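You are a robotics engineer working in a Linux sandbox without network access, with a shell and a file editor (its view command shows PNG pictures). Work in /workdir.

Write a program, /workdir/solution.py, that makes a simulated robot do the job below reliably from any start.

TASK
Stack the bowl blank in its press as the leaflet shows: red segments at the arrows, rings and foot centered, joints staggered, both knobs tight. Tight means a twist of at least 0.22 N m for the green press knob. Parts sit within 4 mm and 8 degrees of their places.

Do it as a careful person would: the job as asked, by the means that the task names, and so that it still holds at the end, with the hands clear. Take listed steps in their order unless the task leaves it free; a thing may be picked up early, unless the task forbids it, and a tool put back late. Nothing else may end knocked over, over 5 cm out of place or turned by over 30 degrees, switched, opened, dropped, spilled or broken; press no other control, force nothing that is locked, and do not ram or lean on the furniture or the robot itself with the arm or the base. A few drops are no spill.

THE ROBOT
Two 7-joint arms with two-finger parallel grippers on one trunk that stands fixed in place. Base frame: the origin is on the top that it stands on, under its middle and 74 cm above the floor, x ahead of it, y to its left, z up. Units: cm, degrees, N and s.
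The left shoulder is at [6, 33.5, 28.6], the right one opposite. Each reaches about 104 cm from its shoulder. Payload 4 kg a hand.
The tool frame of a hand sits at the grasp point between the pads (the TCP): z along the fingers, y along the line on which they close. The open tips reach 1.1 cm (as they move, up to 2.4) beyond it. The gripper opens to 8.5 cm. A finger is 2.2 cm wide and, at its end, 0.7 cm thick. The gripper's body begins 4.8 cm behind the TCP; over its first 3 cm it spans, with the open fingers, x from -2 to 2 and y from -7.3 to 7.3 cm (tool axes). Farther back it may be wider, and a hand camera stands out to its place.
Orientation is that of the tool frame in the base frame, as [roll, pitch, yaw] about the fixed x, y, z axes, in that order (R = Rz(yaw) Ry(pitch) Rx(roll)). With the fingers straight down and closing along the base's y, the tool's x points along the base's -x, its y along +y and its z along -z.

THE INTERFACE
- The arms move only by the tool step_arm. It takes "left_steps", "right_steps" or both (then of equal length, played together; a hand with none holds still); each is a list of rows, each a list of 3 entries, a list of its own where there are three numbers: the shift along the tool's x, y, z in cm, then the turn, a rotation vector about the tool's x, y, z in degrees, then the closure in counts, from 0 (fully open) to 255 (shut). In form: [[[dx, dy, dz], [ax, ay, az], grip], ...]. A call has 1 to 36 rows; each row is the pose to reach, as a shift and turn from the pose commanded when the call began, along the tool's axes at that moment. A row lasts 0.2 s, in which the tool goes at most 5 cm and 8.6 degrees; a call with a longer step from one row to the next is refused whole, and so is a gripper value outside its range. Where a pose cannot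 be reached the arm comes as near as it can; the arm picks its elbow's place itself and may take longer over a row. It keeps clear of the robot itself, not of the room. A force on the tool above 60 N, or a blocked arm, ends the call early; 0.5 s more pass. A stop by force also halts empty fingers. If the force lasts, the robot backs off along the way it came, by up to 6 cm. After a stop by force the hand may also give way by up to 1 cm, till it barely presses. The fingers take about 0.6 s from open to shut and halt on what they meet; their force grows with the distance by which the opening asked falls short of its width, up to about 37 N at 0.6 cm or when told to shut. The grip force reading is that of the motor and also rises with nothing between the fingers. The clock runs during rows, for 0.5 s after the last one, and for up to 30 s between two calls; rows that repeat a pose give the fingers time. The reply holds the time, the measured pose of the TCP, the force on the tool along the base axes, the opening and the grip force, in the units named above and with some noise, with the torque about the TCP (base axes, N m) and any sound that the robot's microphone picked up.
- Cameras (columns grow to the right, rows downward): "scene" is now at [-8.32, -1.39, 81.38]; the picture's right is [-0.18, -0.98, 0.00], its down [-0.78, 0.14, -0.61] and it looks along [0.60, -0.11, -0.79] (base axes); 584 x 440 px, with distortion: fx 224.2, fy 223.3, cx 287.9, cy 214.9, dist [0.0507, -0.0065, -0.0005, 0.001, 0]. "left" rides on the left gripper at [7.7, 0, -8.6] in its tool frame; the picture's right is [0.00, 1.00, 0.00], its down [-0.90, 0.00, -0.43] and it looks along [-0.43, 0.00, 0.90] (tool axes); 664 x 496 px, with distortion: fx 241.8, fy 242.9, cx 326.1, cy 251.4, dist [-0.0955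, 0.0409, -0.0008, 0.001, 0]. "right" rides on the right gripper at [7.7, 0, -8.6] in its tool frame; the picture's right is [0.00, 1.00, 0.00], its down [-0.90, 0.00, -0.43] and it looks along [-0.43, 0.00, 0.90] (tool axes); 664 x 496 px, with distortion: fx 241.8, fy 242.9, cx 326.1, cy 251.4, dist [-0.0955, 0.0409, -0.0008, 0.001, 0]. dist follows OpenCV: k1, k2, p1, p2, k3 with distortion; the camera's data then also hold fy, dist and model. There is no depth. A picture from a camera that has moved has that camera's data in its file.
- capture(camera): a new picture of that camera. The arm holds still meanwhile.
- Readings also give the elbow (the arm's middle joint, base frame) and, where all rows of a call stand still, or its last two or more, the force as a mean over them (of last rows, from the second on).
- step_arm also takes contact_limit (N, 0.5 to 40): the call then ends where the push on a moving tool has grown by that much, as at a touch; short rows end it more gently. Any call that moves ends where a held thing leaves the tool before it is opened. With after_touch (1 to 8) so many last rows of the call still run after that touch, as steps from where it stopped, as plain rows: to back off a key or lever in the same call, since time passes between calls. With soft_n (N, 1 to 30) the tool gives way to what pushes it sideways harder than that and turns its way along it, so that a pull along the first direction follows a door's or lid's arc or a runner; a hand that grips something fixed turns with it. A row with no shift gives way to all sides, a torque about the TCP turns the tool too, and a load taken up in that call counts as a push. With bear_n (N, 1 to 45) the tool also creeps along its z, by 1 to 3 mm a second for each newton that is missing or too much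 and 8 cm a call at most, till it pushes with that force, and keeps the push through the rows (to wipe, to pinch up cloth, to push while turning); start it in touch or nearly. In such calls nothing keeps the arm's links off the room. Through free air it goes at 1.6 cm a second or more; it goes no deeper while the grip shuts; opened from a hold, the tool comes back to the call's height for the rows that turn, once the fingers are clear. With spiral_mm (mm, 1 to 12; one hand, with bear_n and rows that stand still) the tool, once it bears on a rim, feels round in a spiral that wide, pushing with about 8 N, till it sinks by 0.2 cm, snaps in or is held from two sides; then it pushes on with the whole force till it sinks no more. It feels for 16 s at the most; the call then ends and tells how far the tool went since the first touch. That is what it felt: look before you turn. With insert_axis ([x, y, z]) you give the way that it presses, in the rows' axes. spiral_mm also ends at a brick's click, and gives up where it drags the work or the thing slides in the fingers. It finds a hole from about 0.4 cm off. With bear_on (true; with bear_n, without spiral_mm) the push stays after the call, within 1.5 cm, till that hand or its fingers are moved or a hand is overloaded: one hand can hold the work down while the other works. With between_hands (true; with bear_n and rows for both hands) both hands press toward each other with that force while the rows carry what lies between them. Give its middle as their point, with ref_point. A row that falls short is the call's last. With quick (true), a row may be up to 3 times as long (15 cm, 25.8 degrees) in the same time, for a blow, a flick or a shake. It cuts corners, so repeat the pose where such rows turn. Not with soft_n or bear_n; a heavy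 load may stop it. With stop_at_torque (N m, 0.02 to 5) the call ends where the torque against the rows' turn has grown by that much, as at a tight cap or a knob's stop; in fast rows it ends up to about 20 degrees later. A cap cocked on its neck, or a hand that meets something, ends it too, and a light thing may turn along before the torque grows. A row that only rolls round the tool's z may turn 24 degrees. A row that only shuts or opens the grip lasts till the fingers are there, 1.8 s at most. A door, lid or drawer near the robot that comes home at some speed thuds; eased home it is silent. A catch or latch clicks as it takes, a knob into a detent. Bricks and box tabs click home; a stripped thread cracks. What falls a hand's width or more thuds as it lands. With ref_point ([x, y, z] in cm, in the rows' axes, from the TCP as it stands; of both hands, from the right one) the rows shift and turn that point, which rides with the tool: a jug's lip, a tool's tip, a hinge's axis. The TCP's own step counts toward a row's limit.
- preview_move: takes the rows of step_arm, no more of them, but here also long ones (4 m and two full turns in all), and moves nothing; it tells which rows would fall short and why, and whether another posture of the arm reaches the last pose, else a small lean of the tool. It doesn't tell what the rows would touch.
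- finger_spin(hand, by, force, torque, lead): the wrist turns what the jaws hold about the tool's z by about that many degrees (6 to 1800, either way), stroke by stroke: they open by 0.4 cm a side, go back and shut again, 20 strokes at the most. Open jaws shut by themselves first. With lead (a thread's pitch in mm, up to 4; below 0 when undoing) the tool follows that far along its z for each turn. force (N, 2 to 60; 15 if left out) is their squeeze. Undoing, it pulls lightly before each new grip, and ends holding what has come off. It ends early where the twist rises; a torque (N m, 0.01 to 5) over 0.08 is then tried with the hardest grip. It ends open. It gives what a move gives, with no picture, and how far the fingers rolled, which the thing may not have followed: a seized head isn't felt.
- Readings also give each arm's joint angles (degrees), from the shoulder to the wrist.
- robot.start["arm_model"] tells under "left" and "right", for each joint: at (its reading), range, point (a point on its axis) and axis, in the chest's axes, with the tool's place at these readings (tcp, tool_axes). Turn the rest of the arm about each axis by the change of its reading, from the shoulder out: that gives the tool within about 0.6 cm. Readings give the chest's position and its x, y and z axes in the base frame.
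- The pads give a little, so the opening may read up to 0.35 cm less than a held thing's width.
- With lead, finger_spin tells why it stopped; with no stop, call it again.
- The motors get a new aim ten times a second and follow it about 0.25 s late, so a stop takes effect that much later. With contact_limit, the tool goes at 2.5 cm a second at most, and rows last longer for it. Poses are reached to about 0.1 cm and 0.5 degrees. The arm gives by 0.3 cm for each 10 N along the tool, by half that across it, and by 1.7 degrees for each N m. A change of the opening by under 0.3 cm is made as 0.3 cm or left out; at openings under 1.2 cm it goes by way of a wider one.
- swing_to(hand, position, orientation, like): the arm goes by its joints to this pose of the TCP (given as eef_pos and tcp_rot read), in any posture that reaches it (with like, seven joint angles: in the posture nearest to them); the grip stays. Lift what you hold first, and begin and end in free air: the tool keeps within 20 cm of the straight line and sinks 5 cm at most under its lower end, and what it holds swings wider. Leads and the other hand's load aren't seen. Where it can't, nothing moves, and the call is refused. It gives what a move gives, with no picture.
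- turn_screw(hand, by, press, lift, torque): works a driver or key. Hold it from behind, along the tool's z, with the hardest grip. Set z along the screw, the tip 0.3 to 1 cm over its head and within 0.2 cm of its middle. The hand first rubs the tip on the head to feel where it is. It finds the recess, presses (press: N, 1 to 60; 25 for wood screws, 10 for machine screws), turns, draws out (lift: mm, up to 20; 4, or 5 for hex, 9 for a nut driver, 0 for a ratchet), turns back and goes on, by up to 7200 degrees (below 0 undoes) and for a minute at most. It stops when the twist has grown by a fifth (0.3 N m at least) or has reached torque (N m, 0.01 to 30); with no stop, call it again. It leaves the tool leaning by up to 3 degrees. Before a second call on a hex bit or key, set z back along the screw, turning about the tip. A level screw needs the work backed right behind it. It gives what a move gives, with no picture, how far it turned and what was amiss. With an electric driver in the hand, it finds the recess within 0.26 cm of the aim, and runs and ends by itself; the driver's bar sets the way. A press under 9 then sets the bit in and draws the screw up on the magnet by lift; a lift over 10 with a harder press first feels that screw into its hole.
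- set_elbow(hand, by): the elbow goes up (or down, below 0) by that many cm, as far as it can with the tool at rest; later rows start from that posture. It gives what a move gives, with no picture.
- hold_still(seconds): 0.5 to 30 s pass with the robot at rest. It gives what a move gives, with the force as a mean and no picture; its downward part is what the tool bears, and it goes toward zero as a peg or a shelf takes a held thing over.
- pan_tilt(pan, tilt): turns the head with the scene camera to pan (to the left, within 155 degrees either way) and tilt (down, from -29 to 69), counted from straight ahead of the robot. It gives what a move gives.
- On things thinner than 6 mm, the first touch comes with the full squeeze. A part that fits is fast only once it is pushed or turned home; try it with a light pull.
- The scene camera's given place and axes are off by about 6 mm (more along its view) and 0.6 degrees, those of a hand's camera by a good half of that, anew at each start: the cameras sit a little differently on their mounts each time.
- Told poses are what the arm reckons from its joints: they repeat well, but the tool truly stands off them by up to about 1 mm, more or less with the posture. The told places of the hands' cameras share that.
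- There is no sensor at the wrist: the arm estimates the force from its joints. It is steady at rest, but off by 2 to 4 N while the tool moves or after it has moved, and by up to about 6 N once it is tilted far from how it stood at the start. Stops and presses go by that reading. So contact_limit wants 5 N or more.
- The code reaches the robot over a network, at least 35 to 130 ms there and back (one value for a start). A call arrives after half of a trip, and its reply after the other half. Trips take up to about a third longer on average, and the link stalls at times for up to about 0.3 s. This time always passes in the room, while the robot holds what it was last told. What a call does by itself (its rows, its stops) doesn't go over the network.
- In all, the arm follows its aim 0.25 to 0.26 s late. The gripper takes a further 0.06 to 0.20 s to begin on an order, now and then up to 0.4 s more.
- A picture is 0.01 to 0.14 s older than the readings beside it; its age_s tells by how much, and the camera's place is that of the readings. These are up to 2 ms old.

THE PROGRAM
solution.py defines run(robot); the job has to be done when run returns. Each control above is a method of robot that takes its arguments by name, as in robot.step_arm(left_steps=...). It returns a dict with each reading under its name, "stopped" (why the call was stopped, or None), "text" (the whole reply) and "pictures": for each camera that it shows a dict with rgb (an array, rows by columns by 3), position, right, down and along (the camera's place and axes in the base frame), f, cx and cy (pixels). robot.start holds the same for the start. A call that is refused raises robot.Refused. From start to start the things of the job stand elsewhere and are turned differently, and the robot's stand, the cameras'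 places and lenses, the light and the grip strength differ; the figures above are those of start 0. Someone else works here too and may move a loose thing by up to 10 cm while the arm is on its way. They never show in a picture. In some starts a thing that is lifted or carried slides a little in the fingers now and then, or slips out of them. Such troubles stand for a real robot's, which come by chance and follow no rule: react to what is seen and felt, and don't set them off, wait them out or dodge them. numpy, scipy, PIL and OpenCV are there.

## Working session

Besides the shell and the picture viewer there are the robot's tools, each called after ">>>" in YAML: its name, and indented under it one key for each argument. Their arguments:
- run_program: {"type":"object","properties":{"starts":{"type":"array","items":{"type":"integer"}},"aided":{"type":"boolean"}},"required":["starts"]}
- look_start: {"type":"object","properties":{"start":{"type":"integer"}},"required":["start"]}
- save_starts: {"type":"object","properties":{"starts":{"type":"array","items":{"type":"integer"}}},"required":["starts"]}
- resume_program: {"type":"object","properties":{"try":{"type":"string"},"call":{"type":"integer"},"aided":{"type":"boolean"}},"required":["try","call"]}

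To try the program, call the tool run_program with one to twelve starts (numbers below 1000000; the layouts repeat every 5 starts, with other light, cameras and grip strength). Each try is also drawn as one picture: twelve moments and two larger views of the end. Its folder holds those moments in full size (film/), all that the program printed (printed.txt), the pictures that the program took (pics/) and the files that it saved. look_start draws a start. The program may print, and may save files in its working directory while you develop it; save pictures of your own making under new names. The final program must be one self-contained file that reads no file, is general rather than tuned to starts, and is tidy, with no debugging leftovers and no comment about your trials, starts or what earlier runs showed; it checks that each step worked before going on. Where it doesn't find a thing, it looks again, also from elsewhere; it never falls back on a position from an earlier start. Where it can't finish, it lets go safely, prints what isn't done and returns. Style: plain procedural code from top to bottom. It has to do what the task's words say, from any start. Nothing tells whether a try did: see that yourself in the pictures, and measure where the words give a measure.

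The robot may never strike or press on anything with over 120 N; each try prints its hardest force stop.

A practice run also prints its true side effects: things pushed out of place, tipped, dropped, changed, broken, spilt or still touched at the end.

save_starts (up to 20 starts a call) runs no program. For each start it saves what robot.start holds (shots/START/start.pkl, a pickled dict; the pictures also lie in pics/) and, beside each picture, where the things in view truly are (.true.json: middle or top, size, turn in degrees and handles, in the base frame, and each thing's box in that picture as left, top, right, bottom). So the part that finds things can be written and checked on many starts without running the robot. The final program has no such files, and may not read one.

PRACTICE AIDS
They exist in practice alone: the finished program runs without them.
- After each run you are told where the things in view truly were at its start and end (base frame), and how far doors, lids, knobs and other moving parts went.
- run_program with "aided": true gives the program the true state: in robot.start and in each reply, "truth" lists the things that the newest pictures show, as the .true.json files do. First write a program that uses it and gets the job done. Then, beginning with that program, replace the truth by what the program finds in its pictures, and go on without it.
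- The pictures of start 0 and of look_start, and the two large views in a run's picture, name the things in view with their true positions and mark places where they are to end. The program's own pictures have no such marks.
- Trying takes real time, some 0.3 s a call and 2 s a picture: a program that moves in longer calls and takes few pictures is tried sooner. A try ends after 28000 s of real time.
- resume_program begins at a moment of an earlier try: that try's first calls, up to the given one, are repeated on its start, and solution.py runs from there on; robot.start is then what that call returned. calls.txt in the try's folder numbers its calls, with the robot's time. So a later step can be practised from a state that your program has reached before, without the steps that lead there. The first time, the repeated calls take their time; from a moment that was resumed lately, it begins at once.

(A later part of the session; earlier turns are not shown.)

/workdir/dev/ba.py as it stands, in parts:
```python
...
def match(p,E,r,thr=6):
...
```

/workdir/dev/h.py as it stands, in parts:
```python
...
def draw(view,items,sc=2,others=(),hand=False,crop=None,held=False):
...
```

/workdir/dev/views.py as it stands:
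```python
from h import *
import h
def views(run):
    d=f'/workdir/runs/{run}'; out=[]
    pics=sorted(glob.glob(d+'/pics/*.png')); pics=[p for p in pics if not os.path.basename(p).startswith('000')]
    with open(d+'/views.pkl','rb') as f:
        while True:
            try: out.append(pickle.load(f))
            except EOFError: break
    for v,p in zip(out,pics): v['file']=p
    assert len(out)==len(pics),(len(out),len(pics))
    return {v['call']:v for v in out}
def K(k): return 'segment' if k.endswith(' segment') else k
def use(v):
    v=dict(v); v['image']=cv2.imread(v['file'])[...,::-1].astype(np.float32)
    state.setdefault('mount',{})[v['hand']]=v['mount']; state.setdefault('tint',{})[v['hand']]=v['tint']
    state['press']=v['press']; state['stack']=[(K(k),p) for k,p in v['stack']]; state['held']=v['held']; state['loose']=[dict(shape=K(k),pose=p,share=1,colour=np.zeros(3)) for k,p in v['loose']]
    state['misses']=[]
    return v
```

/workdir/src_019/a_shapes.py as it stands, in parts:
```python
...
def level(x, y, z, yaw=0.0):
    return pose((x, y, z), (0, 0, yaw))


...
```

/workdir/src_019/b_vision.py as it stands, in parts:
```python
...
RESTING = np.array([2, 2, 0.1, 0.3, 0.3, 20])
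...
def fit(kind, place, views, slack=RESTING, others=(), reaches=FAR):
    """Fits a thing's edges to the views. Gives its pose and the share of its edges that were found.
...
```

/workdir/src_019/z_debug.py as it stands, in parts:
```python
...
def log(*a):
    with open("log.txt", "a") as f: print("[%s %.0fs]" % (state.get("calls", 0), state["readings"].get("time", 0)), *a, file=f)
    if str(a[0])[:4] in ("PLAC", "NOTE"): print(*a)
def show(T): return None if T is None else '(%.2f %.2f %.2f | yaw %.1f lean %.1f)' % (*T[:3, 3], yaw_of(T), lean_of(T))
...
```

View /workdir/runs/019_start21/film.png

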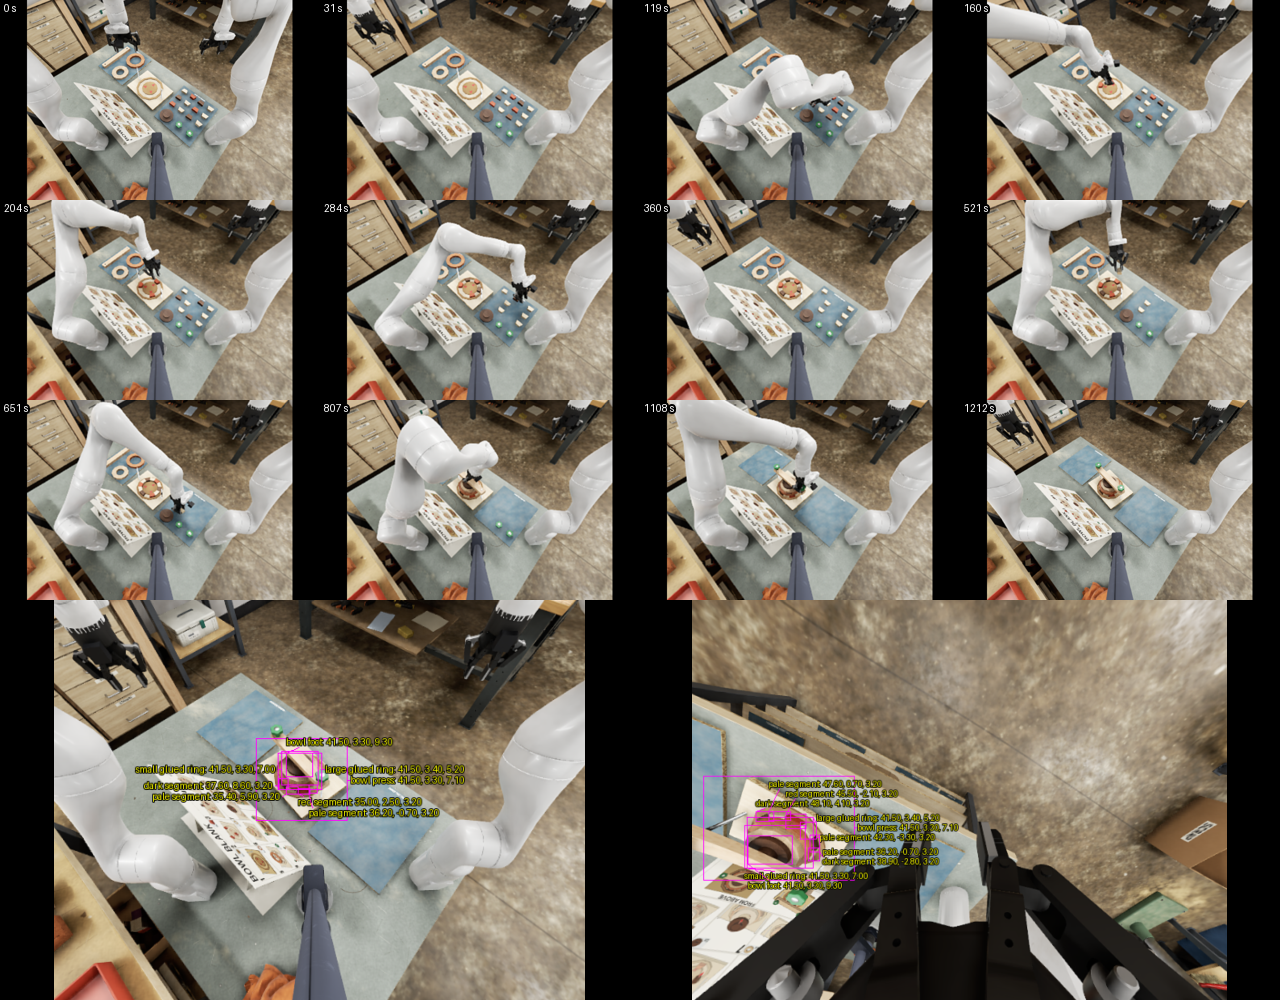

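```bash
cd /workdir && grep -n "idle" runs/019_start19/log.txt | cut -c1-60; n=$(grep -n "idle" runs/019_start19/log.txt | tail -1 | cut -d: -f1); sed -n "$((n+1)),$((n+22))p" runs/019_start19/log.txt | sed 's/j \[.*\] el [0-9.]*//' | cut -c1-330; n=$(grep -n "idle" runs/019_start20/log.txt | tail -2 | head -1| cut -d: -f1); sed -n "$((n+1)),$((n+40))p" runs/019_start20/log.txt | grep twist | cut -d' ' -f5- | tr '\n' ';'
```

```text
827:[498 988s] idle [ 0.05 -0.04  0.    0.07  0.02  0.05]
877:[527 1020s] idle [ 0.08 -0.02  0.11  0.1  -0.01  0.14]
923:[554 1050s] idle [ 0.06  0.08 -0.02 -0.04 -0.03  0.03]
[555 1052s]   move l [51.56 11.27 20.34] h59 err [ 0.05 -0.09 -0.    0.06 -0.23 -0.32] F [ 1.   0.9 -0.8] w 5.07   
[556 1054s]   move l [51.5  11.33 15.74] h59 err [ 0.08 -0.1   0.04 -0.02 -0.22 -0.52] F [ 2.  -0.6  0.5] w 5.07  {'contact_limit': 12} 
[557 1056s]   move l [51.52 11.31 15.75] h59 err [-0.03 -0.04  0.11  0.19  0.18 -0.39] F [-3.7  1.2  0.9] w 3.81   
[558 1057s]   move l [51.52 11.31 15.75] h56 err [ 0.02 -0.08  0.08  0.2   0.17  1.91] F [-0.2  0.6  0.2] w 3.81  {'stop_at_torque': 0.7} stopped in row 1 (left hand): the torque grew by the amount asked; the commanded pose is now the measured one
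[558 1057s]    twist 1 T -0.20 lag 0.00 w 0.00 STOP
[559 1058s]   move l [51.54 11.23 15.83] h55 err [ 0.    0.05 -0.01  0.01 -0.01  2.1 ] F [-2.   1.   2.6] w 3.81  {'stop_at_torque': 0.7} stopped in row 1 (left hand): the torque grew by the amount asked; the commanded pose is now the measured one
[559 1058s]    twist 2 T 0.01 lag 0.00 w 0.00 STOP
[560 1059s]   move l [51.54 11.28 15.82] h54 err [ 0.02  0.02  0.01  0.01 -0.01  2.6 ] F [ 0.9 -0.6  0.3] w 3.84  {'stop_at_torque': 0.7} stopped in row 1 (left hand): the torque grew by the amount asked; the commanded pose is now the measured one
[560 1059s]    twist 2 T 0.16 lag 0.00 w 0.03 STOP
[561 1060s]   move l [51.56 11.3  15.83] h45 err [-0.03  0.01 -0.01  0.02 -0.04 11.6 ] F [ 0.6 -0.2 -0.5] w 3.81  {'stop_at_torque': 0.7} stopped in row 3 (left hand): the torque grew by the amount asked; the commanded pose is now the measured one
[561 1060s]    twist 2 T -0.17 lag 0.00 w 0.00 STOP
[562 1061s]   move l [51.53 11.31 15.82] h45 err [-0.01  0.04  0.   -0.04 -0.12 11.7 ] F [ 1.4  0.5 -1. ] w 3.81  {'stop_at_torque': 0.7} stopped in row 3 (left hand): the torque grew by the amount asked; the commanded pose is now the measured one
[562 1061s]    twist 3 T -0.33 lag 0.00 w 0.00 STOP
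[563 1062s]   move l [51.52 11.35 15.82] h44 err [-0.03  0.02 -0.02 -0.07  0.04 11.6 ] F [ 1.6 -0.5 -1.2] w 3.81  {'stop_at_torque': 0.7} stopped in row 2 (left hand): the torque grew by the amount asked; the commanded pose is now the measured one
[563 1062s]    twist 3 T -0.27 lag 0.00 w 0.00 STOP
[564 1063s]   move l [51.49 11.37 15.8 ] h44 err [ 0.    0.05 -0.01  0.02 -0.01 11.3 ] F [1.  0.8 1.5] w 3.84  {'stop_at_torque': 0.7} stopped in row 3 (left hand): the torque grew by the amount asked; the commanded pose is now the measured one
[564 1063s]    twist 4 T 0.20 lag 0.00 w 0.03 STOP
[565 1064s]   move l [51.49 11.42 15.79] h43 err [ 0.    0.04  0.   -0.05 -0.09 11.8 ] F [ 1.7 -0.3 -0.4] w 3.84  {'stop_at_torque': 0.7} stopped in row 3 (left hand): the torque grew by the amount asked; the commanded pose is now the measured one
[565 1064s]    twist 4 T 0.11 lag 0.00 w 0.03 STOP
[566 1065s]   move l [51.49 11.46 15.79] h43 err [-0.01  0.03  0.   -0.08  0.07 11.8 ] F [ 2.6 -1.4 -0.1] w 3.84  {'stop_at_torque': 0.7} stopped in row 2 (left hand): the torque grew by the amount asked; the commanded pose is now the measured one
[566 1065s]    twist 4 T -0.01 lag 0.00 w 0.03 STOP
[567 1066s]   move l [51.48 11.49 15.79] h43 err [-0.01  0.04  0.    0.08  0.09 11.6 ] F [-1.2  1.8  2.7] w 3.84  {'stop_at_torque': 0.7} stopped in row 3 (left hand): the torque grew by the amount asked; the commanded pose is now the measured one
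 twist 2 T 0.16 lag 0.00 w 0.00 STOP; twist 3 T 0.04 lag 0.00 w 0.00 STOP; twist 4 T 0.14 lag 0.00 w 0.00 STOP; twist 6 T -0.28 lag 0.00 w -0.04 STOP; twist 9 T -0.15 lag 0.00 w -0.04 STOP; twist 12 T -0.40 lag 0.00 w -0.04 STOP; twist 13 T -0.49 lag 0.00 w -0.04 STOP; twist 15 T -0.29 lag 0.00 w -0.04 STOP; twist 17 T -0.50 lag 0.00 w -0.04 STOP; twist 19 T -0.56 lag 0.00 w -0.04 STOP; twist 20 T -0.27 lag 0.00 w -0.04 STOP; twist 22 T -0.14 lag 0.00 w -0.04 STOP; twist 23 T -0.35 lag 0.00 w -0.04 STOP; twist 25 T -0.55 lag 0.00 w -0.04 STOP; twist 26 T -0.45 lag 0.00 w 0.00 STOP; twist 27 T -0.26 lag 0.00 w -0.04 STOP; twist 28 T -0.09 lag 0.00 w -0.04 STOP; twist 29 T -0.29 lag 0.00 w 0.00 STOP;
```

```bash
cd /workdir && for s in 18 19 20 21 22 23; do echo == $s; grep "] press\|knob seen\|] tighten\|PLACED bar\|PLACED foot\|put failed bar\|PLACED large" runs/019_start$s/log.txt | awk '/\] press/{k=$4" "$5" "$9; if(k!=l){split(l,a," "); if((a[3]-$9)^2>0.5|| (substr(a[1],2)-substr($4,2))^2>0.05 || (a[2]-$5)^2>0.05) {printf "%s P%s; ", $1,k; l=k}} next} {printf "%s %s %s; ", $1,$3,substr($4,1,5)}'; echo; done
```

```text
== 18
[36 P(42.70 3.15 40.5; [272 PLACED large; [302 PLACED foot; [317 PLACED bar; [336 knob seen; [377 knob seen; [403 knob seen; [423 knob seen; [464 knob seen; [490 knob seen; [496 knob seen; [512 tighten 19.79; [516 P(42.86 3.32 39.7; [516 knob seen; [528 tighten 7.901; 
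== 19
[39 P(42.78 3.56 42.6; [274 PLACED large; [304 PLACED foot; [319 PLACED bar; [337 knob seen; [378 knob seen; [399 knob seen; [419 knob seen; [460 knob seen; [482 knob seen; [488 knob seen; [492 knob seen; [517 tighten 83.0; [521 knob seen; [544 tighten 49.89; [548 P(42.90 3.67 41.7; [548 knob seen; [618 tighten 15.58; 
== 20
[41 P(41.05 3.68 47.8; [295 PLACED large; [325 PLACED foot; [340 PLACED bar; [358 knob seen; [399 knob seen; [425 knob seen; [444 knob seen; [485 knob seen; [506 knob seen; [510 knob seen; [541 tighten 127.1; [545 P(41.06 3.68 47.0; [545 knob seen; [590 tighten 39.99; [594 knob seen; [618 tighten 7.700; 
== 21
[36 P(40.80 3.54 41.8; [324 PLACED large; [354 PLACED foot; [386 NOTE put; [390 NOTE put; [394 NOTE put; [398 NOTE put; [405 PLACED bar; [422 knob seen; [463 knob seen; [489 knob seen; [510 knob seen; [551 knob seen; [572 knob seen; [576 knob seen; [597 tighten 114.8; [602 P(40.79 3.52 40.9; [602 knob seen; [613 tighten 5.200; 
== 22
[48 P(43.61 1.63 43.6; [294 PLACED large; [324 PLACED foot; [366 PLACED bar; [387 knob seen; [428 knob seen; [454 knob seen; [478 knob seen; [482 knob seen; [523 knob seen; [549 knob seen; [554 knob seen; [571 tighten 31.89; [575 knob seen; [592 tighten 22.70; 
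== 23
[53 P(42.61 3.29 40.6; [386 PLACED large; [416 PLACED foot; [431 PLACED bar; [453 knob seen; [494 knob seen; [515 knob seen; [536 knob seen; [577 knob seen; [604 knob seen; [608 knob seen; [631 tighten 76.70; [635 knob seen; [661 tighten 49.90; [665 knob seen; [676 tighten 4.599; 
```

```bash
cd /workdir && cat > dev/lg.py <<'EOF'
import re,sys
run,a,b=sys.argv[1],int(sys.argv[2]),int(sys.argv[3])
for l in open(f'/workdir/runs/{run}/log.txt'):
    m=re.match(r'\[(\d+) ',l)
    if m and a<=int(m[1])<=b and '] look' not in l and '  try' not in l:
        l=re.sub(r' j \[.*?\] el [\d.]+','',l.rstrip()) if len(sys.argv)<5 else l.rstrip()
        l=re.sub(r' +',' ',re.sub(r' \d+s\]',']',l)).replace('the commanded pose is now the measured one','').replace('contact_limit','cl')
        print(l[:200])
EOF
grep -n "put failed" runs/019_start2[0-3]/log.txt | cut -c1-80 | awk '{print $1,$2,$6}' | tr '\n' ' '; echo; python3 dev/lg.py 019_start20 45 62
```

```text
runs/019_start20/log.txt:131:[47 140s] segment runs/019_start20/log.txt:141:[53 146s] segment runs/019_start21/log.txt:534:[264 592s] segment runs/019_start21/log.txt:541:[268 596s] segment runs/019_start21/log.txt:548:[272 600s] segment runs/019_start21/log.txt:555:[276 603s] segment runs/019_start21/log.txt:562:[280 606s] segment runs/019_start21/log.txt:741:[386 807s] bar runs/019_start21/log.txt:749:[390 816s] bar runs/019_start21/log.txt:757:[394 823s] bar runs/019_start21/log.txt:765:[398 832s] bar runs/019_start22/log.txt:429:[184 431s] segment runs/019_start22/log.txt:760:[378 774s] knob runs/019_start22/log.txt:874:[469 945s] knob runs/019_start23/log.txt:474:[192 459s] segment runs/019_start23/log.txt:484:[198 466s] segment runs/019_start23/log.txt:494:[204 472s] segment runs/019_start23/log.txt:504:[210 479s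] segment runs/019_start23/log.txt:514:[216 486s] segment runs/019_start23/log.txt:648:[288 659s] segment 
[45] move l [42. 10.47 6.43] h-12 err [ 0.03 -0.08 -0.07 0.06 -0. -0.01] F [ 1. -0.6 0.3] w 2.39 {'cl': 7}
[46] move l [41.92 10.12 6.43] h-12 err [ 0.08 -0. -0.06 0.06 -0. -0.11] F [ 0.6 -0.2 -0.2] w 2.39
[47] move l [41.92 10.12 5.41] h-12 err [ 0.1 0.02 0.85 0.06 -0. -0.11] F [-0.4 0. 0.2] w 2.39 {'cl': 7} stopped in row 4 (left hand): the force on the tool changed by as much as was asked; the comman
[47] lowered: gap 0.73
[47] NOTE put failed segment (0, 0)
[48] move l [42.02 10.14 8.33] h-12 err [-0.13 -0.03 0. -0. 0. 0.1 ] F [ 0.1 -1.2 -0.5] w 2.39
[49] held segment (42.40 10.11 4.90 | yaw 77.7 lean 0.2) 0.93 change [ 0.01 0. -0. ] [-0.06 0.01 -0.01]
[49] press (41.03 3.65 -0.01 | yaw 47.8 lean 0.1) 0.93
[50] move l [41.98 10.36 8.12] h-12 err [-0.06 -0.05 0.03 0.08 -0.01 -0.04] F [ 1. -1.6 -0.9] w 2.39
[51] move l [41.98 10.36 6.42] h-12 err [-0.07 -0.07 0.01 0.08 -0.01 -0.14] F [-0.1 -0.1 -0.2] w 2.39 {'cl': 7}
[52] move l [41.91 10.02 6.42] h-12 err [ 0. -0.08 0.01 0.08 -0.01 -0.14] F [-0.1 0.3 -0.4] w 2.39
[53] move l [41.91 10.02 5.4 ] h-12 err [ 0.02 -0.07 0.99 0.08 -0.01 -0.14] F [ 0.2 -0.6 -0.3] w 2.39 {'cl': 7} stopped in row 4 (left hand): the force on the tool changed by as much as was asked; the
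[53] lowered: gap 0.87
[53] NOTE put failed segment (-0.1, 0)
[54] move l [41.93 9.95 8.32] h-12 err [-0.09 0.04 0.02 -0. 0. -0. ] F [ 0.1 -1.2 -0.3] w 2.39
[55] held segment (42.35 9.98 4.90 | yaw 77.7 lean 0.2) 0.93 change [-0. 0. -0.] [-0.04 -0. -0.01]
[55] press (41.04 3.64 0.01 | yaw 47.8 lean 0.1) 0.94
[56] move l [42.03 10.55 8.15] h-12 err [-0.06 -0.01 -0.08 -0.37 -0.11 0.42] F [-0.3 -0.9 -0.5] w 2.39
[57] move l [42.03 10.55 6.45] h-12 err [-0.05 -0.01 -0.07 -0.26 -0.03 0.15] F [ 0.4 -0.7 0. ] w 2.39 {'cl': 7}
[58] move l [41.96 10.21 6.45] h-12 err [ 0. 0.02 -0.05 -0.26 -0.03 0.25] F [ 1.2 -0.9 -0.7] w 2.39
[59] move l [41.96 10.21 5.43] h-12 err [-0.02 0.05 0.35 -0.26 -0.03 0.15] F [-0.1 -0.7 -0.3] w 2.39 {'cl': 7} stopped in row 7 (left hand): the force on the tool changed by as much as was asked; the 
[59] lowered: gap 0.24
[60] move l [41.94 10.26 5.78] h-12 err [ 0. -0.01 -0.01 -0. -0. -0. ] F [ 0.2 -1.1 -1.2] w 3.29
[61] move l [41.94 10.26 10.78] h-12 err [ 0.03 -0.03 -0. -0. -0. 0.1 ] F [-0.4 -1.1 -1.1] w 3.29
[62] press (41.04 3.66 0.02 | yaw 47.8 lean 0.1) 0.94
[62] PLACED segment 0.82 error [-0.03 0.02 -0. 0.06 0.36 0.64]
```

```bash
cd /workdir && python3 dev/lg.py 019_start21 376 404
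```

```text
[376] move l [71.94 30.01 7.66] h-43 err [-0.04 -0.03 0.05 -0.14 -0.15 -0.1 ] F [ 0.8 0.4 -0.3] w 5.0
[377] pick bar (72.13 29.76 0.90 | yaw 136.6 lean 0.0) 1.00 moved [ 0. -0.08 0. ]
[378] move l [71.94 29.94 6.36] h-43 err [ 0.02 0.06 -0. -0.07 -0.07 -0.04] F [-0.2 0.6 -1.4] w 5.0
[379] move l [71.94 29.94 3.66] h-43 err [ 0.05 0.04 -0.04 -0.07 -0.07 -0.04] F [-1.1 2.3 -0.7] w 5.0 {'cl': 10}
[380] move l [71.95 29.94 3.66] h-43 err [ 0.04 0.04 -0.02 -0.13 -0. -0.08] F [-0.3 2. -1.8] w 3.59
[380] travel left cost 0.6 turn 85 False 0 27 [ 70. 34. 19. 102. 19. 50. -108.]
[381] move l [40.63 3.37 21. ] h42 err [ 0.01 -0.07 -0.02 0. 0.13 -0.24] F [ 1.1 -0.5 -1.2] w 3.59
[382] slide? 0.64 0.98
[382] NOTE slid bar 0.98 [-0.11 0.02 0.2 ] [ 0.04 0.04 -0.09]
[382] held bar (40.83 3.44 17.99 | yaw 41.7 lean 0.2) 0.98 change [-0.02 -0.02 -0.23] [ 0. -0.04 0.1 ]
[382] press (40.79 3.50 -0.03 | yaw 41.8 lean 0.0) 1.00
[383] move l [40.6 3.35 17.77] h42 err [-0.01 -0.03 -0.03 -0.1 -0.03 -0.14] F [ 2. -0.6 -1.6] w 3.59
[384] held bar (40.72 3.40 14.74 | yaw 41.6 lean 0.5) 0.93 change [-0.09 0. -0.01] [ 0.02 0.3 -0.02]
[384] press (40.78 3.51 -0.02 | yaw 41.8 lean 0.0) 1.00
[385] move l [40.65 3.41 17.4 ] h42 err [ 0.05 0.07 0.01 -0.2 0.24 -0.15] F [ 1.2 -1.6 -2. ] w 3.59
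[386] move l [40.65 3.41 13.36] h42 err [ 0.03 -0. 0.63 -0.26 0.32 -0.15] F [ 1.2 -2.3 0.8] w 3.59 {'cl': 7} stopped in row 26 (left hand): the force on the tool changed by as much as was asked; the c
[386] lowered: gap 0.31
[386] NOTE put failed bar (0, 0)
[387] move l [40.68 3.41 17.78] h42 err [ 0. 0. 0.02 0.47 -0.12 0.43] F [-0.2 -1. -2.2] w 3.59
[388] held bar (40.81 3.54 14.79 | yaw 42.0 lean 0.3) 0.95 change [ 0.02 0.02 -0.01] [ 0. 0.09 -0.07]
[388] press (40.79 3.50 -0.03 | yaw 41.9 lean 0.0) 1.00
[389] move l [40.58 3.31 17.41] h42 err [ 0.04 -0.02 -0.06 0.13 -0.25 0.21] F [ 0.7 -0.5 -2.1] w 3.59
[390] move l [40.58 3.31 13.36] h42 err [ 0.06 -0.01 0.65 0.07 -0.17 0.21] F [-0.4 0.8 0.8] w 3.59 {'cl': 7} stopped in row 25 (left hand): the force on the tool changed by as much as was asked; the c
[390] lowered: gap 0.33
[390] NOTE put failed bar (-0.1, 0)
[391] move l [40.64 3.3 17.78] h42 err [-0.12 0.02 0.02 -0. -0. -0. ] F [ 0.1 -0.2 -2.3] w 3.59
[392] held bar (40.69 3.45 14.79 | yaw 42.1 lean 0.1) 0.92 change [ 0.02 -0.01 -0.01] [0.02 0.07 0.06]
[392] press (40.77 3.53 -0.01 | yaw 41.8 lean 0.1) 1.00
[393] move l [40.68 3.48 17.41] h42 err [-0. -0.02 -0.02 0.14 -0.2 -0.19] F [0.2 0.2 0.2] w 3.59
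[394] move l [40.68 3.48 13.39] h42 err [ 0.04 -0.03 0.64 0.07 -0.12 -0.19] F [ 0.3 -0.2 2.7] w 3.59 {'cl': 7} stopped in row 26 (left hand): the force on the tool changed by as much as was asked; the
[394] lowered: gap 0.32
[394] NOTE put failed bar (0.1, 0)
[395] move l [40.72 3.45 17.81] h42 err [-0.06 -0.01 0.04 0.07 -0.07 -0. ] F [ 0.3 -0.1 -1. ] w 3.59
[396] held bar (40.85 3.56 14.83 | yaw 41.6 lean 0.1) 0.90 change [ 0.01 -0.01 -0. ] [0.02 0.04 0.06]
[396] press (40.81 3.52 -0.01 | yaw 41.8 lean 0.0) 1.00
[397] move l [40.56 3.46 17.42] h42 err [-0.02 -0.02 -0.05 -0.05 -0.13 0.06] F [ 2.1 -0.5 0.6] w 3.59
[398] move l [40.56 3.46 13.38] h42 err [ 0.03 -0.04 0.63 0.02 -0.07 0.1 ] F [ 0.2 -1.7 1.9] w 3.59 {'cl': 7} stopped in row 26 (left hand): the force on the tool changed by as much as was asked; the 
[398] lowered: gap 0.31
[398] NOTE put failed bar (0, 0.1)
[399] move l [40.59 3.42 17.8 ] h42 err [ 0. 0.05 0.01 0.07 -0.07 -0.2 ] F [ 0.5 -0.8 -2.2] w 3.59
[400] held bar (40.79 3.60 14.79 | yaw 41.7 lean 0.1) 0.88 change [ 0. -0. -0.] [0.01 0.01 0.03]
[400] press (40.80 3.51 -0.02 | yaw 41.8 lean 0.0) 1.00
[401] move l [40.69 3.31 17.42] h42 err [ 0.01 0.04 -0.03 0.08 -0.14 -0.13] F [-0.4 -0.8 -0.4] w 3.59
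[402] move l [40.69 3.31 13.38] h42 err [ 0.02 -0.01 0.61 -0.25 0.5 0.06] F [1.2 0.6 0.1] w 3.59 {'cl': 7} stopped in row 26 (left hand): the force on the tool changed by as much as was asked; the com
[402] lowered: gap 0.29
[403] move l [40.71 3.3 13.99] h42 err [-0.02 0.01 0. -0.07 -0.47 0.03] F [ 1.8 -0.1 -0.1] w 4.43
[404] move l [40.71 3.3 18.99] h42 err [-0.07 0.01 0.03 -0.14 -0.53 -0.01] F [ 0.6 -0.9 -1.9] w 4.43
```

```bash
cd /workdir && python3 dev/lg.py 019_start21 254 272 | grep -v "press (" | cut -c1-170; echo; python3 dev/lg.py 019_start23 176 198 | grep -v "press (" | cut -c1-170
```

```text
[254] pick segment (23.08 -16.10 0.91 | yaw -44.2 lean 0.0) 1.00 moved [0.11 0.14 0.01]
[255] move l [ 23.39 -15.78 7.03] h-134 err [ 0.02 -0.01 0.01 -0.07 0.07 -0.13] F [ 1.1 -0.2 -0.4] w 3.75
[256] move l [ 23.39 -15.78 4.33] h-134 err [-0.05 0.01 -0.06 0.07 0.07 -0.16] F [ 1.7 0.5 -1. ] w 3.75 {'cl': 10}
[257] move l [ 23.39 -15.78 4.32] h-134 err [-0.03 0.01 -0.04 0.06 0.06 -0.14] F [ 1.3 0.4 -1.1] w 2.4
[257] travel left cost 0.8 turn 206 True 0 42 [ 73. 42. 26. 105. -1. 47. -123.]
[258] move l [29.25 -4.66 20.53] h72 err [-0.02 0.01 -0.02 -0.16 -0.16 -0.02] F [ 0.4 -1. -0.8] w 2.4
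[259] move l [34.43 5.16 21. ] h72 err [-0.01 -0.02 0. -0.02 -0.39 0.05] F [ 0.5 -1.2 -0.5] w 2.4
[260] slide? 0.67 0.72
[260] slide? 0.67 1.00
[260] NOTE slid segment 1.00 [-0.32 -0.04 0.73] [-0.04 -8.82 -0. ]
[260] held segment (34.37 5.02 16.75 | yaw 161.9 lean 8.8) 1.00 change [ 0.04 0.58 -0.83] [ 8.82 0.04 -0.01]
[261] move l [34.42 5.07 9.12] h72 err [-0.03 0.04 -0.05 -0.23 0.1 0.01] F [ 0.5 -0.5 0.2] w 2.4
[262] held segment (34.53 5.58 4.85 | yaw 161.7 lean 0.3) 1.00 change [-0.04 0.01 0. ] [-0.02 -0. -0.08]
[263] move l [34.11 5.21 8.97] h72 err [-0.07 0.05 -0.01 -0.12 -0.04 -0.08] F [ 0.4 -0.6 0.4] w 2.4
[264] move l [34.11 5.21 7.27] h72 err [ 0.05 0.12 0.56 -0.78 0.18 0.12] F [1.4 0.7 2.8] w 2.4 {'cl': 7} stopped in row 6 (left hand): the force on the tool changed by as
[264] NOTE put failed segment (0, 0)
[265] move l [34.16 5.33 9.18] h72 err [-0.16 -0.15 0. 0.91 -0.11 -0.11] F [ 0. -1.4 1.3] w 2.4
[266] held segment (34.14 5.66 4.96 | yaw 161.8 lean 0.2) 0.94 change [-0.01 0. 0. ] [-0. 0. -0.01]
[267] move l [34.18 5.17 8.94] h72 err [-0.02 -0.05 -0.03 0.14 0.18 0.05] F [ 0.3 -0.7 1.8] w 2.4
[268] move l [34.18 5.17 7.24] h72 err [ 0.07 0.04 0.83 -0.69 -0.1 0.36] F [3.7 0.2 2.3] w 2.4 {'cl': 7} stopped in row 6 (left hand): the force on the tool changed by as
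[268] NOTE put failed segment (-0.1, 0)
[269] move l [34.25 5.21 9.15] h72 err [-0.14 -0.13 0. 0.91 -0.11 -0.6 ] F [ 2.3 -1.4 -0.1] w 2.4
[270] held segment (34.27 5.57 4.93 | yaw 161.6 lean 0.1) 1.00 change [ 0. -0. -0.] [ 0. 0.01 -0.07]
[271] move l [34.01 5.21 8.95] h72 err [-0.03 -0.1 0.04 0.77 -0.2 -0.11] F [ 2.6 -0.9 1.7] w 2.4
[272] move l [34.01 5.21 7.25] h72 err [ 0.06 0.05 0.88 -0.4 0.09 0.24] F [3.2 1. 4.2] w 2.4 {'cl': 7} stopped in row 6 (left hand): the force on the tool changed by as m
[272] NOTE put failed segment (0.1, 0)

[176] move l [40.42 -2.86 10.23] h-20 err [ 0.03 -0.01 -0.07 0.11 -0.01 -0.18] F [-1. 1. -0.5] w 3.18
[177] PLACED segment 0.98 error [ 0.04 0.02 -0.03 -0.3 0.17 0.4 ]
[178] PLAN segment (27.46 -30.39 0.90 | yaw 131.6 lean 0.0) (38.36 8.33 2.10 | yaw 130.4 lean 0.0) left 0 1.3 cost 0.7 0.2 further 0.0 1
[178] travel left cost 1.8 turn -119 False 32 32 [ 54. 61. -6. 65. -30. 54. 99.]
[179] move l [ 27.98 -29.92 8.32] h-138 err [ 0.01 0.02 0.02 -0.13 -0.11 0.04] F [-0.3 0.2 -0.9] w 3.71
[180] elbow left 1.6 [ 51. 58. -15. 63. -20. 55. 92.] meant [ 55. 57. -5. 64. -30. 57. 97.]
[181] floors segment (27.36 -30.44 0.90 | yaw 131.5 lean 0.0) 0.60 [0.69 0.76 0.58 0.62]
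[181] pick segment (27.34 -30.39 0.00 | yaw 132.2 lean 0.0) 0.76 moved [-0.12 0. -0.9 ]
[182] move l [ 27.86 -29.92 6.12] h-138 err [ 0.03 0.01 0.04 -0.06 -0.06 -0.11] F [ 0.6 0.9 -0.2] w 3.71
[183] move l [ 27.86 -29.92 3.42] h-138 err [ 0.02 0.03 0.04 -0.06 -0.06 -0.11] F [1.4 1.5 1.6] w 3.71 {'cl': 10}
[184] move l [ 27.87 -29.9 3.44] h-138 err [ 0.01 0.01 0.02 -0.1 -0.09 -0. ] F [1.1 1.5 1.9] w 2.42
[184] travel left cost 0.5 turn -2 False 0 17 [ 9. 46. -13. 102. -21. 51. 136.]
[185] move l [38.9 8.79 21. ] h-140 err [-0.06 0.03 0. -0.13 0.02 0.07] F [-1.4 1. -0.7] w 2.42
[186] slide? 0.50 0.95
[186] NOTE slid segment 0.95 [-0.13 -0.11 -0.73] [-0.04 0.2 -0.06]
[186] held segment (38.73 8.58 18.15 | yaw 130.4 lean 0.3) 0.95 change [-0.11 -0.47 0.57] [ 0.2 -0.06 0.03]
[187] move l [38.44 8.5 7.74] h-140 err [-0.03 -0.02 0.02 -0.22 -0.19 -0.08] F [1.1 1.1 1.1] w 2.42
[188] slide? 0.85 1.00
[188] NOTE slid segment 1.00 [ 0.14 0.08 -0.17] [0.04 0.03 0.07]
[188] held segment (38.24 8.27 5.12 | yaw 130.2 lean 0.3) 1.00 change [0.08 0.04 0.21] [ 0.03 0.07 -0.04]
[189] move l [38.3 8.74 7.42] h-140 err [ 0.01 0.05 -0. 0.15 -0.08 -0.12] F [0.8 0.8 0.6] w 2.42
[190] move l [38.3 8.74 5.72] h-140 err [ 0.02 -0. -0.05 0.08 -0.01 -0.12] F [0.3 1.3 1.4] w 2.42 {'cl': 7}
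[191] move l [38.53 8.48 5.72] h-140 err [-0.05 0.05 -0.07 0.15 -0.08 -0.12] F [0.6 4. 0.4] w 2.42
[192] move l [38.53 8.48 4.5 ] h-140 err [-0.02 0.08 0.77 0.15 -0.08 -0.12] F [-0.1 3.7 0.9] w 2.42 {'cl': 7} stopped in row 7 (left hand): the force on the tool changed 
[192] lowered: gap 0.45
[192] NOTE put failed segment (0, 0)
[193] move l [38.51 8.56 7.62] h-140 err [ 0.03 -0.07 -0.01 -0.07 -0.06 0.05] F [-0.2 2.8 1.4] w 2.42
[194] held segment (38.36 8.32 4.97 | yaw 130.1 lean 0.3) 1.00 change [ 0.02 -0. 0. ] [ 0.03 0.01 -0.09]
[195] move l [38.37 8.65 7.4 ] h-140 err [-0.03 -0. 0.01 0.12 0.31 0.24] F [0.1 2.1 1.5] w 2.42
[196] move l [38.37 8.65 5.7 ] h-140 err [ 0.01 -0.01 -0.02 0.12 0.31 0.14] F [-1.7 2.4 1. ] w 2.42 {'cl': 7}
[197] move l [38.6 8.38 5.7 ] h-140 err [-0.05 -0. -0.02 0.05 0.25 0.19] F [-1.4 1.9 0.5] w 2.42
[198] move l [38.6 8.38 4.48] h-140 err [0.01 0.02 0.8 0.05 0.25 0.19] F [-0.4 3.2 2.1] w 2.42 {'cl': 7} stopped in row 7 (left hand): the force on the tool changed by as
[198] lowered: gap 0.48
[198] NOTE put failed segment (-0.1, 0)
```

```bash
cd /workdir && python3 - <<'EOF'
import re,glob,numpy as np
ok=[];bad=[]
for f in glob.glob('runs/01[79]_*/log.txt'):
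    L=open(f).read().split('\n'); kind=None
    for i,l in enumerate(L):
        m=re.search(r'PLAN ([a-z ]+) ',l)
        if m: kind=m[1]
        m=re.search(r'lowered: gap (\S+)',l)
        if m and 'segment' in kind: (bad if 'put failed' in L[i+1] else ok).append(float(m[1]))
print(np.histogram(ok,np.arange(-.35,.35,.05))[0],len(ok)); print(sorted(bad))
EOF
```

```text
[ 1  0  0  0  7 37 57 25 13  0  0  4  2] 146
[0.3, 0.31, 0.31, 0.32, 0.32, 0.33, 0.33, 0.34, 0.34, 0.34, 0.35, 0.35, 0.35, 0.36, 0.36, 0.37, 0.37, 0.37, 0.39, 0.39, 0.41, 0.42, 0.42, 0.45, 0.48, 0.48, 0.48, 0.49, 0.53, 0.53, 0.54, 0.59, 0.73, 0.76, 0.84, 0.87, 0.89]
```

```bash
cd /workdir && grep -h "] pick \|grasp failed" runs/019_start*/log.txt | awk '{if ($0~/grasp failed/) print; else {for(i=1;i<=NF;i++) if($i=="moved" && $(i-1)<0.9) print}}' | cut -c1-120; cd dev; cat > t1.py <<'EOF'
from views import *
V=views('019_start23'); u=use(V[181]); ims=[]
P=level(27.46,-30.39,0.9,131.6)
for p in (None,P,fit('segment',P,[u],RESTING*(1,1,.3,1,1,1))[0]):
    im=draw(u,[('segment',P if p is None else p)],5,crop=25)
    if p is None:
        uu=dict(u,image=255*(u['image']/255)**0.6); im=draw(uu,[('segment',P)],5,crop=25)
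    ims.append(cv2.resize(im,(500,450)))
cv2.imwrite('../v/a.png',np.hstack(ims))
EOF
python3 t1.py
```

```text
[404 812s] pick knob (13.34 -13.54 0.90 | yaw 44.8 lean 0.0) 0.85 moved [ 0.02  0.08 -0.  ]
[49 151s] pick segment (22.82 -25.71 0.90 | yaw 134.8 lean 0.0) 0.86 moved [-0.06  0.04  0.  ]
[125 286s] pick segment (27.62 -30.51 0.90 | yaw 127.3 lean 0.0) 0.34 moved [ 0.03 -0.08 -0.  ]
[274 598s] pick large ring (66.54 17.93 0.94 | yaw 8.2 lean 0.3) 0.70 moved [ 0.03 -0.07  0.04]
[282 609s] pick large ring (66.46 17.90 0.94 | yaw 8.1 lean 0.3) 0.75 moved [-0.02 -0.07  0.04]
[66 208s] pick segment (22.96 -25.90 2.70 | yaw 133.1 lean 0.0) 0.61 moved [ 0.19 -0.19  1.8 ]
[133 356s] pick segment (18.22 -21.22 2.10 | yaw 139.1 lean 0.0) 0.85 moved [ 0.05 -0.1   1.2 ]
[136 360s] NOTE grasp failed segment
[181 443s] pick segment (27.34 -30.39 0.00 | yaw 132.2 lean 0.0) 0.76 moved [-0.12  0.   -0.9 ]
[520 1062s] pick knob (13.30 -13.42 0.90 | yaw 45.3 lean 0.1) 0.88 moved [ 0.18  0.28 -0.  ]
```

View /workdir/v/a.png

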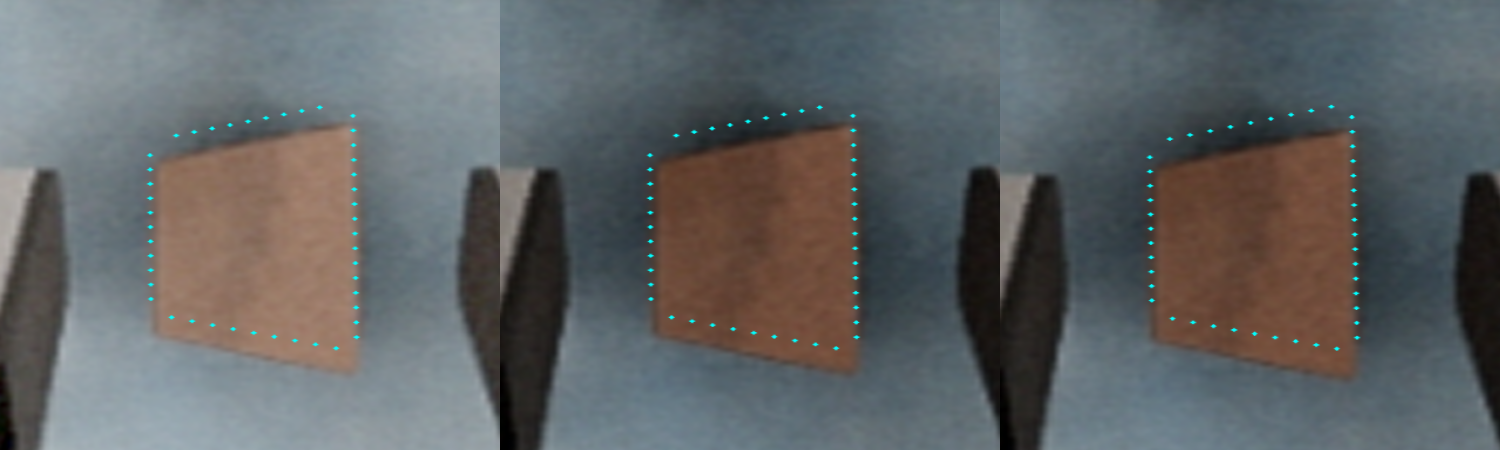

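```bash
cd /workdir/dev; cat > t1.py <<'EOF'
from views import *
V=views('019_start22'); u=use(V[274]); ims=[]
P=level(66.51,18.01,0.9,8.3)
p,s=fit('large ring',P,[u],RESTING*(1,1,.3,1,1,1)); print(show(p),s)
for sl in ([2,2,1,.3,.3,20],[2,2,1,3,3,20]):
    q,s=fit('large ring',p,[u],np.array(sl)); print(show(q),s)
cv2.imwrite('../v/a.png',draw(u,[('large ring',p)],3,crop=25))
EOF
python3 t1.py; grep "calibrated" ../runs/019_start22/log.txt
```

```text
(66.54 17.93 0.94 | yaw 8.1 lean 0.3) 0.6601941747572816
(66.48 17.96 1.03 | yaw 8.4 lean 0.3) 0.8737864077669902
(66.48 17.96 1.03 | yaw 8.4 lean 0.2) 0.883495145631068
[13 33s] calibrated left (43.56 1.61 -0.01 | yaw 43.5 lean 0.0) 0.9866117404737385 [-0.08  0.09 -0.72] [-0.1   0.06  0.2 ]
[24 60s] calibrated right (43.55 1.64 -0.03 | yaw 43.4 lean 0.0) 0.9729458917835672 [ 0.19  0.03 -0.06] [-0.16  0.07  0.23]
```

View /workdir/v/a.png

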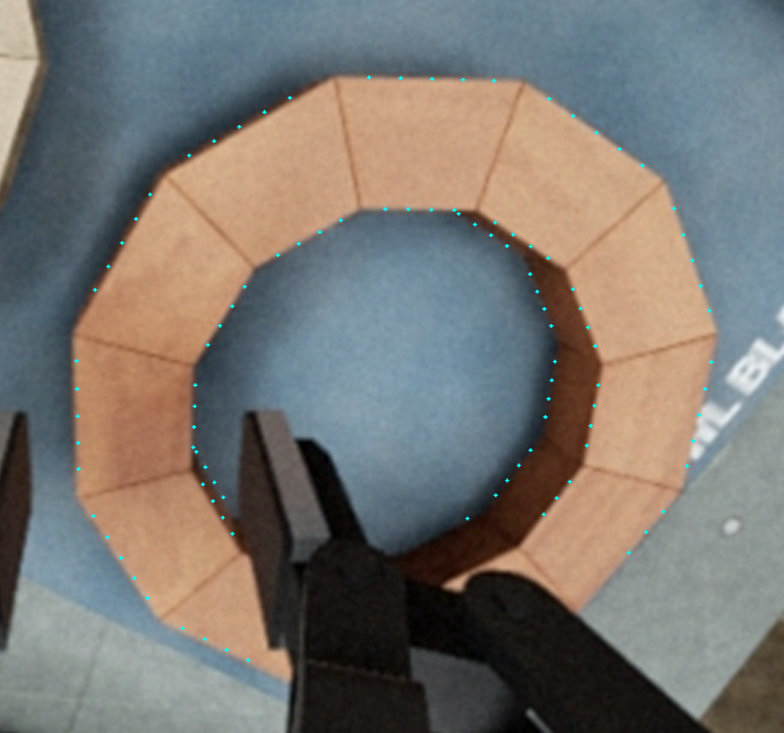

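```bash
cd /workdir && grep -B2 -A3 "travel short" runs/019_start18/log.txt runs/019_start23/log.txt | cut -d: -f2- | sed 's/^runs[^[]*//' | tr -s ' ' | cut -c1-220; grep -B3 -A4 "no route" runs/019_start22/log.txt | tr -s ' ' | cut -c1-200; python3 dev/lg.py 019_start22 372 386 | grep -v "press (" | cut -c1-150; grep -h "knob touch\|knob pull" runs/019_start*/log.txt | awk '{printf "%s %s; ",$4,$5}'
```

```text
[530 1007s] travel left cost 1.4 turn 5 False 15 15 [ 0. 22. 25. 74. -9. 86. 9.]
[531 1012s] move l [51.11 45.52 34. ] h15 err [ 0.42 -0.2 -0.01 0.22 -0.05 -0.4 ] F [-0.3 1.2 -0.2] w 5.35 j [ 11. 25. 43. 74. -17. 87. 15.] el 66.5 
[531 1012s] NOTE travel short left cost 1.4 
[531 1012s] travel left cost 1.3 turn 0 True 0 1 [ 11. 25. 43. 75. -17. 87. 15.]
[532 1012s] move l [51.11 45.52 34. ] h15 err [ 0.04 -0.06 0.01 0.03 -0.1 -0. ] F [-0.2 1.1 0.3] w 5.35 j [ 11. 24. 43. 75. -17. 87. 15.] el 66.7 
[533 1013s] elbow left 0.7 [ 9. 24. 40. 74. -15. 87. 14.] meant [ 2. 22. 28. 74. -10. 86. 10.] 
--
[678 1312s] travel left cost 0.2 turn -46 False 0 16 [-10. 22. 9. 74. -3. 85. 3.]
[679 1316s] move l [51.15 45.51 34. ] h15 err [ 0.43 0.11 -0.01 -0.29 -0.08 -0.7 ] F [ 0.6 1. -0.3] w 5.42 j [-11. 22. 8. 73. -3. 85. 4.] el 67.5 
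[679 1316s] NOTE travel short left cost 0.2 
[679 1316s] travel left cost 0.1 turn 1 False 0 1 [-10. 22. 8. 74. -3. 85. 3.]
[680 1316s] move l [51.15 45.51 34. ] h15 err [ 0.04 -0.02 0.03 0.22 -0.04 0.2 ] F [ 1. -0.1 -0.8] w 5.42 j [-10. 22. 8. 74. -3. 85. 3.] el 67.69 
[203 473s] move r [ 15.03 -25.97 4.24] h-140 err [ 0.03 0.04 0.05 -0.06 0.08 -0.08] F [ 1.2 -1.5 3.8] w 3.76 j [ 61. 46. 30. 133. -21. 49. -152.] el 57.39 {'contact_limit': 10} 
[204 474s] move r [ 15.04 -25.97 4.25] h-140 err [ 0.02 0.04 0.04 -0.05 0.06 -0.07] F [ 1. -1.8 3.9] w 2.4 j [ 61. 46. 30. 133. -21. 49. -152.] el 57.39 
[204 474s] travel right cost 125.2 turn 154 False 0 35 [ 96. 52. 45. 118. 4. -4. -63.]
[204 474s] NOTE no route right
[204 474s] travel right cost 3.3 turn 125 False 0 35 [-2. 22. 19. 74. -7. 85. 6.]
[205 484s] move r [ 51.4 -44.64 34. ] h-15 err [-0.03 0.02 0.09 -0.12 -0.07 0.1 ] F [ 1.5 -0.4 -0.4] w 2.4 j [-3. 22. 18. 74. -7. 85. 6.] el 67.61 
[205 484s] travel right cost 3.2 turn 28 True 0 23 [ 100. 54. 51. 119. 50. -7. -111.]
[206 490s] move r [41.04 7.86 21. ] h13 err [-0.01 0.08 0.02 0.12 -0.18 -0.12] F [ 1. -1.4 -1.6] w 2.4 j [ 94. 27. 38. 112. 36. 23. -81.] el 65.7 
[372] move l [ 8.44 -19.92 3.68] h43 err [-0.04 0.07 -0.06 0.06 -0.06 0.02] F [-0.8 0.7 0.9] w 3.76
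[372] travel left cost 0.8 turn 1 False 0 14 [ 71. 34. 29. 92. -18. 59. -81.]
[373] move l [35.21 -6.3 21. ] h44 err [-0.05 -0.01 -0.11 0.28 -0.15 -0.02] F [-0.8 0.8 -0.2] w 3.76
[374] slide? 0.88 0.89
[374] slide? 0.88 0.96
[374] held knob (35.13 -6.33 18.10 | yaw 43.5 lean 0.6) 0.88 change [-0.06 -0. 0.01] [-0.01 0.05 -0.05]
[375] move l [35.36 -6.17 17.59] h44 err [-0.02 0.07 -0.05 0.22 -0.1 0.05] F [ 0.4 -1. -0.9] w 3.76
[376] slide? 0.86 0.93
[376] slide? 0.86 0.93
[376] held knob (35.32 -6.12 14.76 | yaw 43.4 lean 0.4) 0.86 change [ 0.01 -0.01 0.01] [-0.02 0.09 -0.09]
[377] move l [35.27 -6.22 17.18] h44 err [-0.03 0.06 -0. 0.16 -0.07 -0.14] F [ 0.1 -0.7 0.4] w 3.76
[378] move l [35.27 -6.22 16.08] h44 err [-0.05 0.09 0.75 0.16 -0.07 -0.04] F [ 1.6 -0.7 0.5] w 3.76 {'cl': 6} stopped in row 8 (left hand): the force
[378] knob touch -0.05
[378] NOTE put failed knob (0, 0)
[379] move l [35.22 -6.13 17.55] h44 err [ 0.01 -0.08 -0.02 -0.07 -0.07 -0. ] F [-0.4 -2.2 0. ] w 3.76
[380] held knob (35.21 -6.24 14.76 | yaw 43.4 lean 0.3) 0.97 change [-0.01 -0.01 0.01] [-0.04 0.12 -0.05]
[381] move l [35.21 -6.3 17.17] h44 err [-0.01 -0.02 0.01 0.06 -0.03 -0.07] F [ 0. -0.9 0.3] w 3.76
[382] move l [35.21 -6.3 16.07] h44 err [-0.07 -0.03 0.26 -0.01 0.04 -0.17] F [-0.4 1.4 0.8] w 3.76 {'cl': 6} stopped in row 12 (left hand): the force
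[382] knob touch -0.54
[383] move l [35.1 -6.41 16.33] h-116 err [ 0.13 0.15 -0.03 -0.06 0.08 0.5 ] F [-2.5 3.7 4. ] w 3.76 {'bear_n': 5}
[384] move l [35.23 -6.26 16.6 ] h-116 err [ 0. 0. -0.3 0. 0. -0.1] F [-1.5 2.5 -1.4] w 3.76
[384] knob pull 0.00
[385] move l [35.23 -6.26 16.3 ] h-116 err [ 0. 0. 0. 0. 0. -0.1] F [-2.2 3.9 4.2] w 3.76
[386] move l [35.23 -6.26 16.3 ] h-116 err [ 0. 0. 0. 0. 0. -0.1] F [-0.6 0. 0.4] w 5.24
touch -0.49; pull 0.00; touch -0.48; pull 0.00; touch -0.47; pull 0.00; touch -0.49; pull 0.00; touch -0.36; pull 0.00; touch -0.34; pull 0.00; touch -0.36; pull 0.01; touch -0.31; pull 0.00; touch -0.05; touch -0.54; pull 0.00; touch -0.04; touch -0.50; pull 0.00; touch -0.39; pull 0.00; touch -0.49; pull 0.01; 
```

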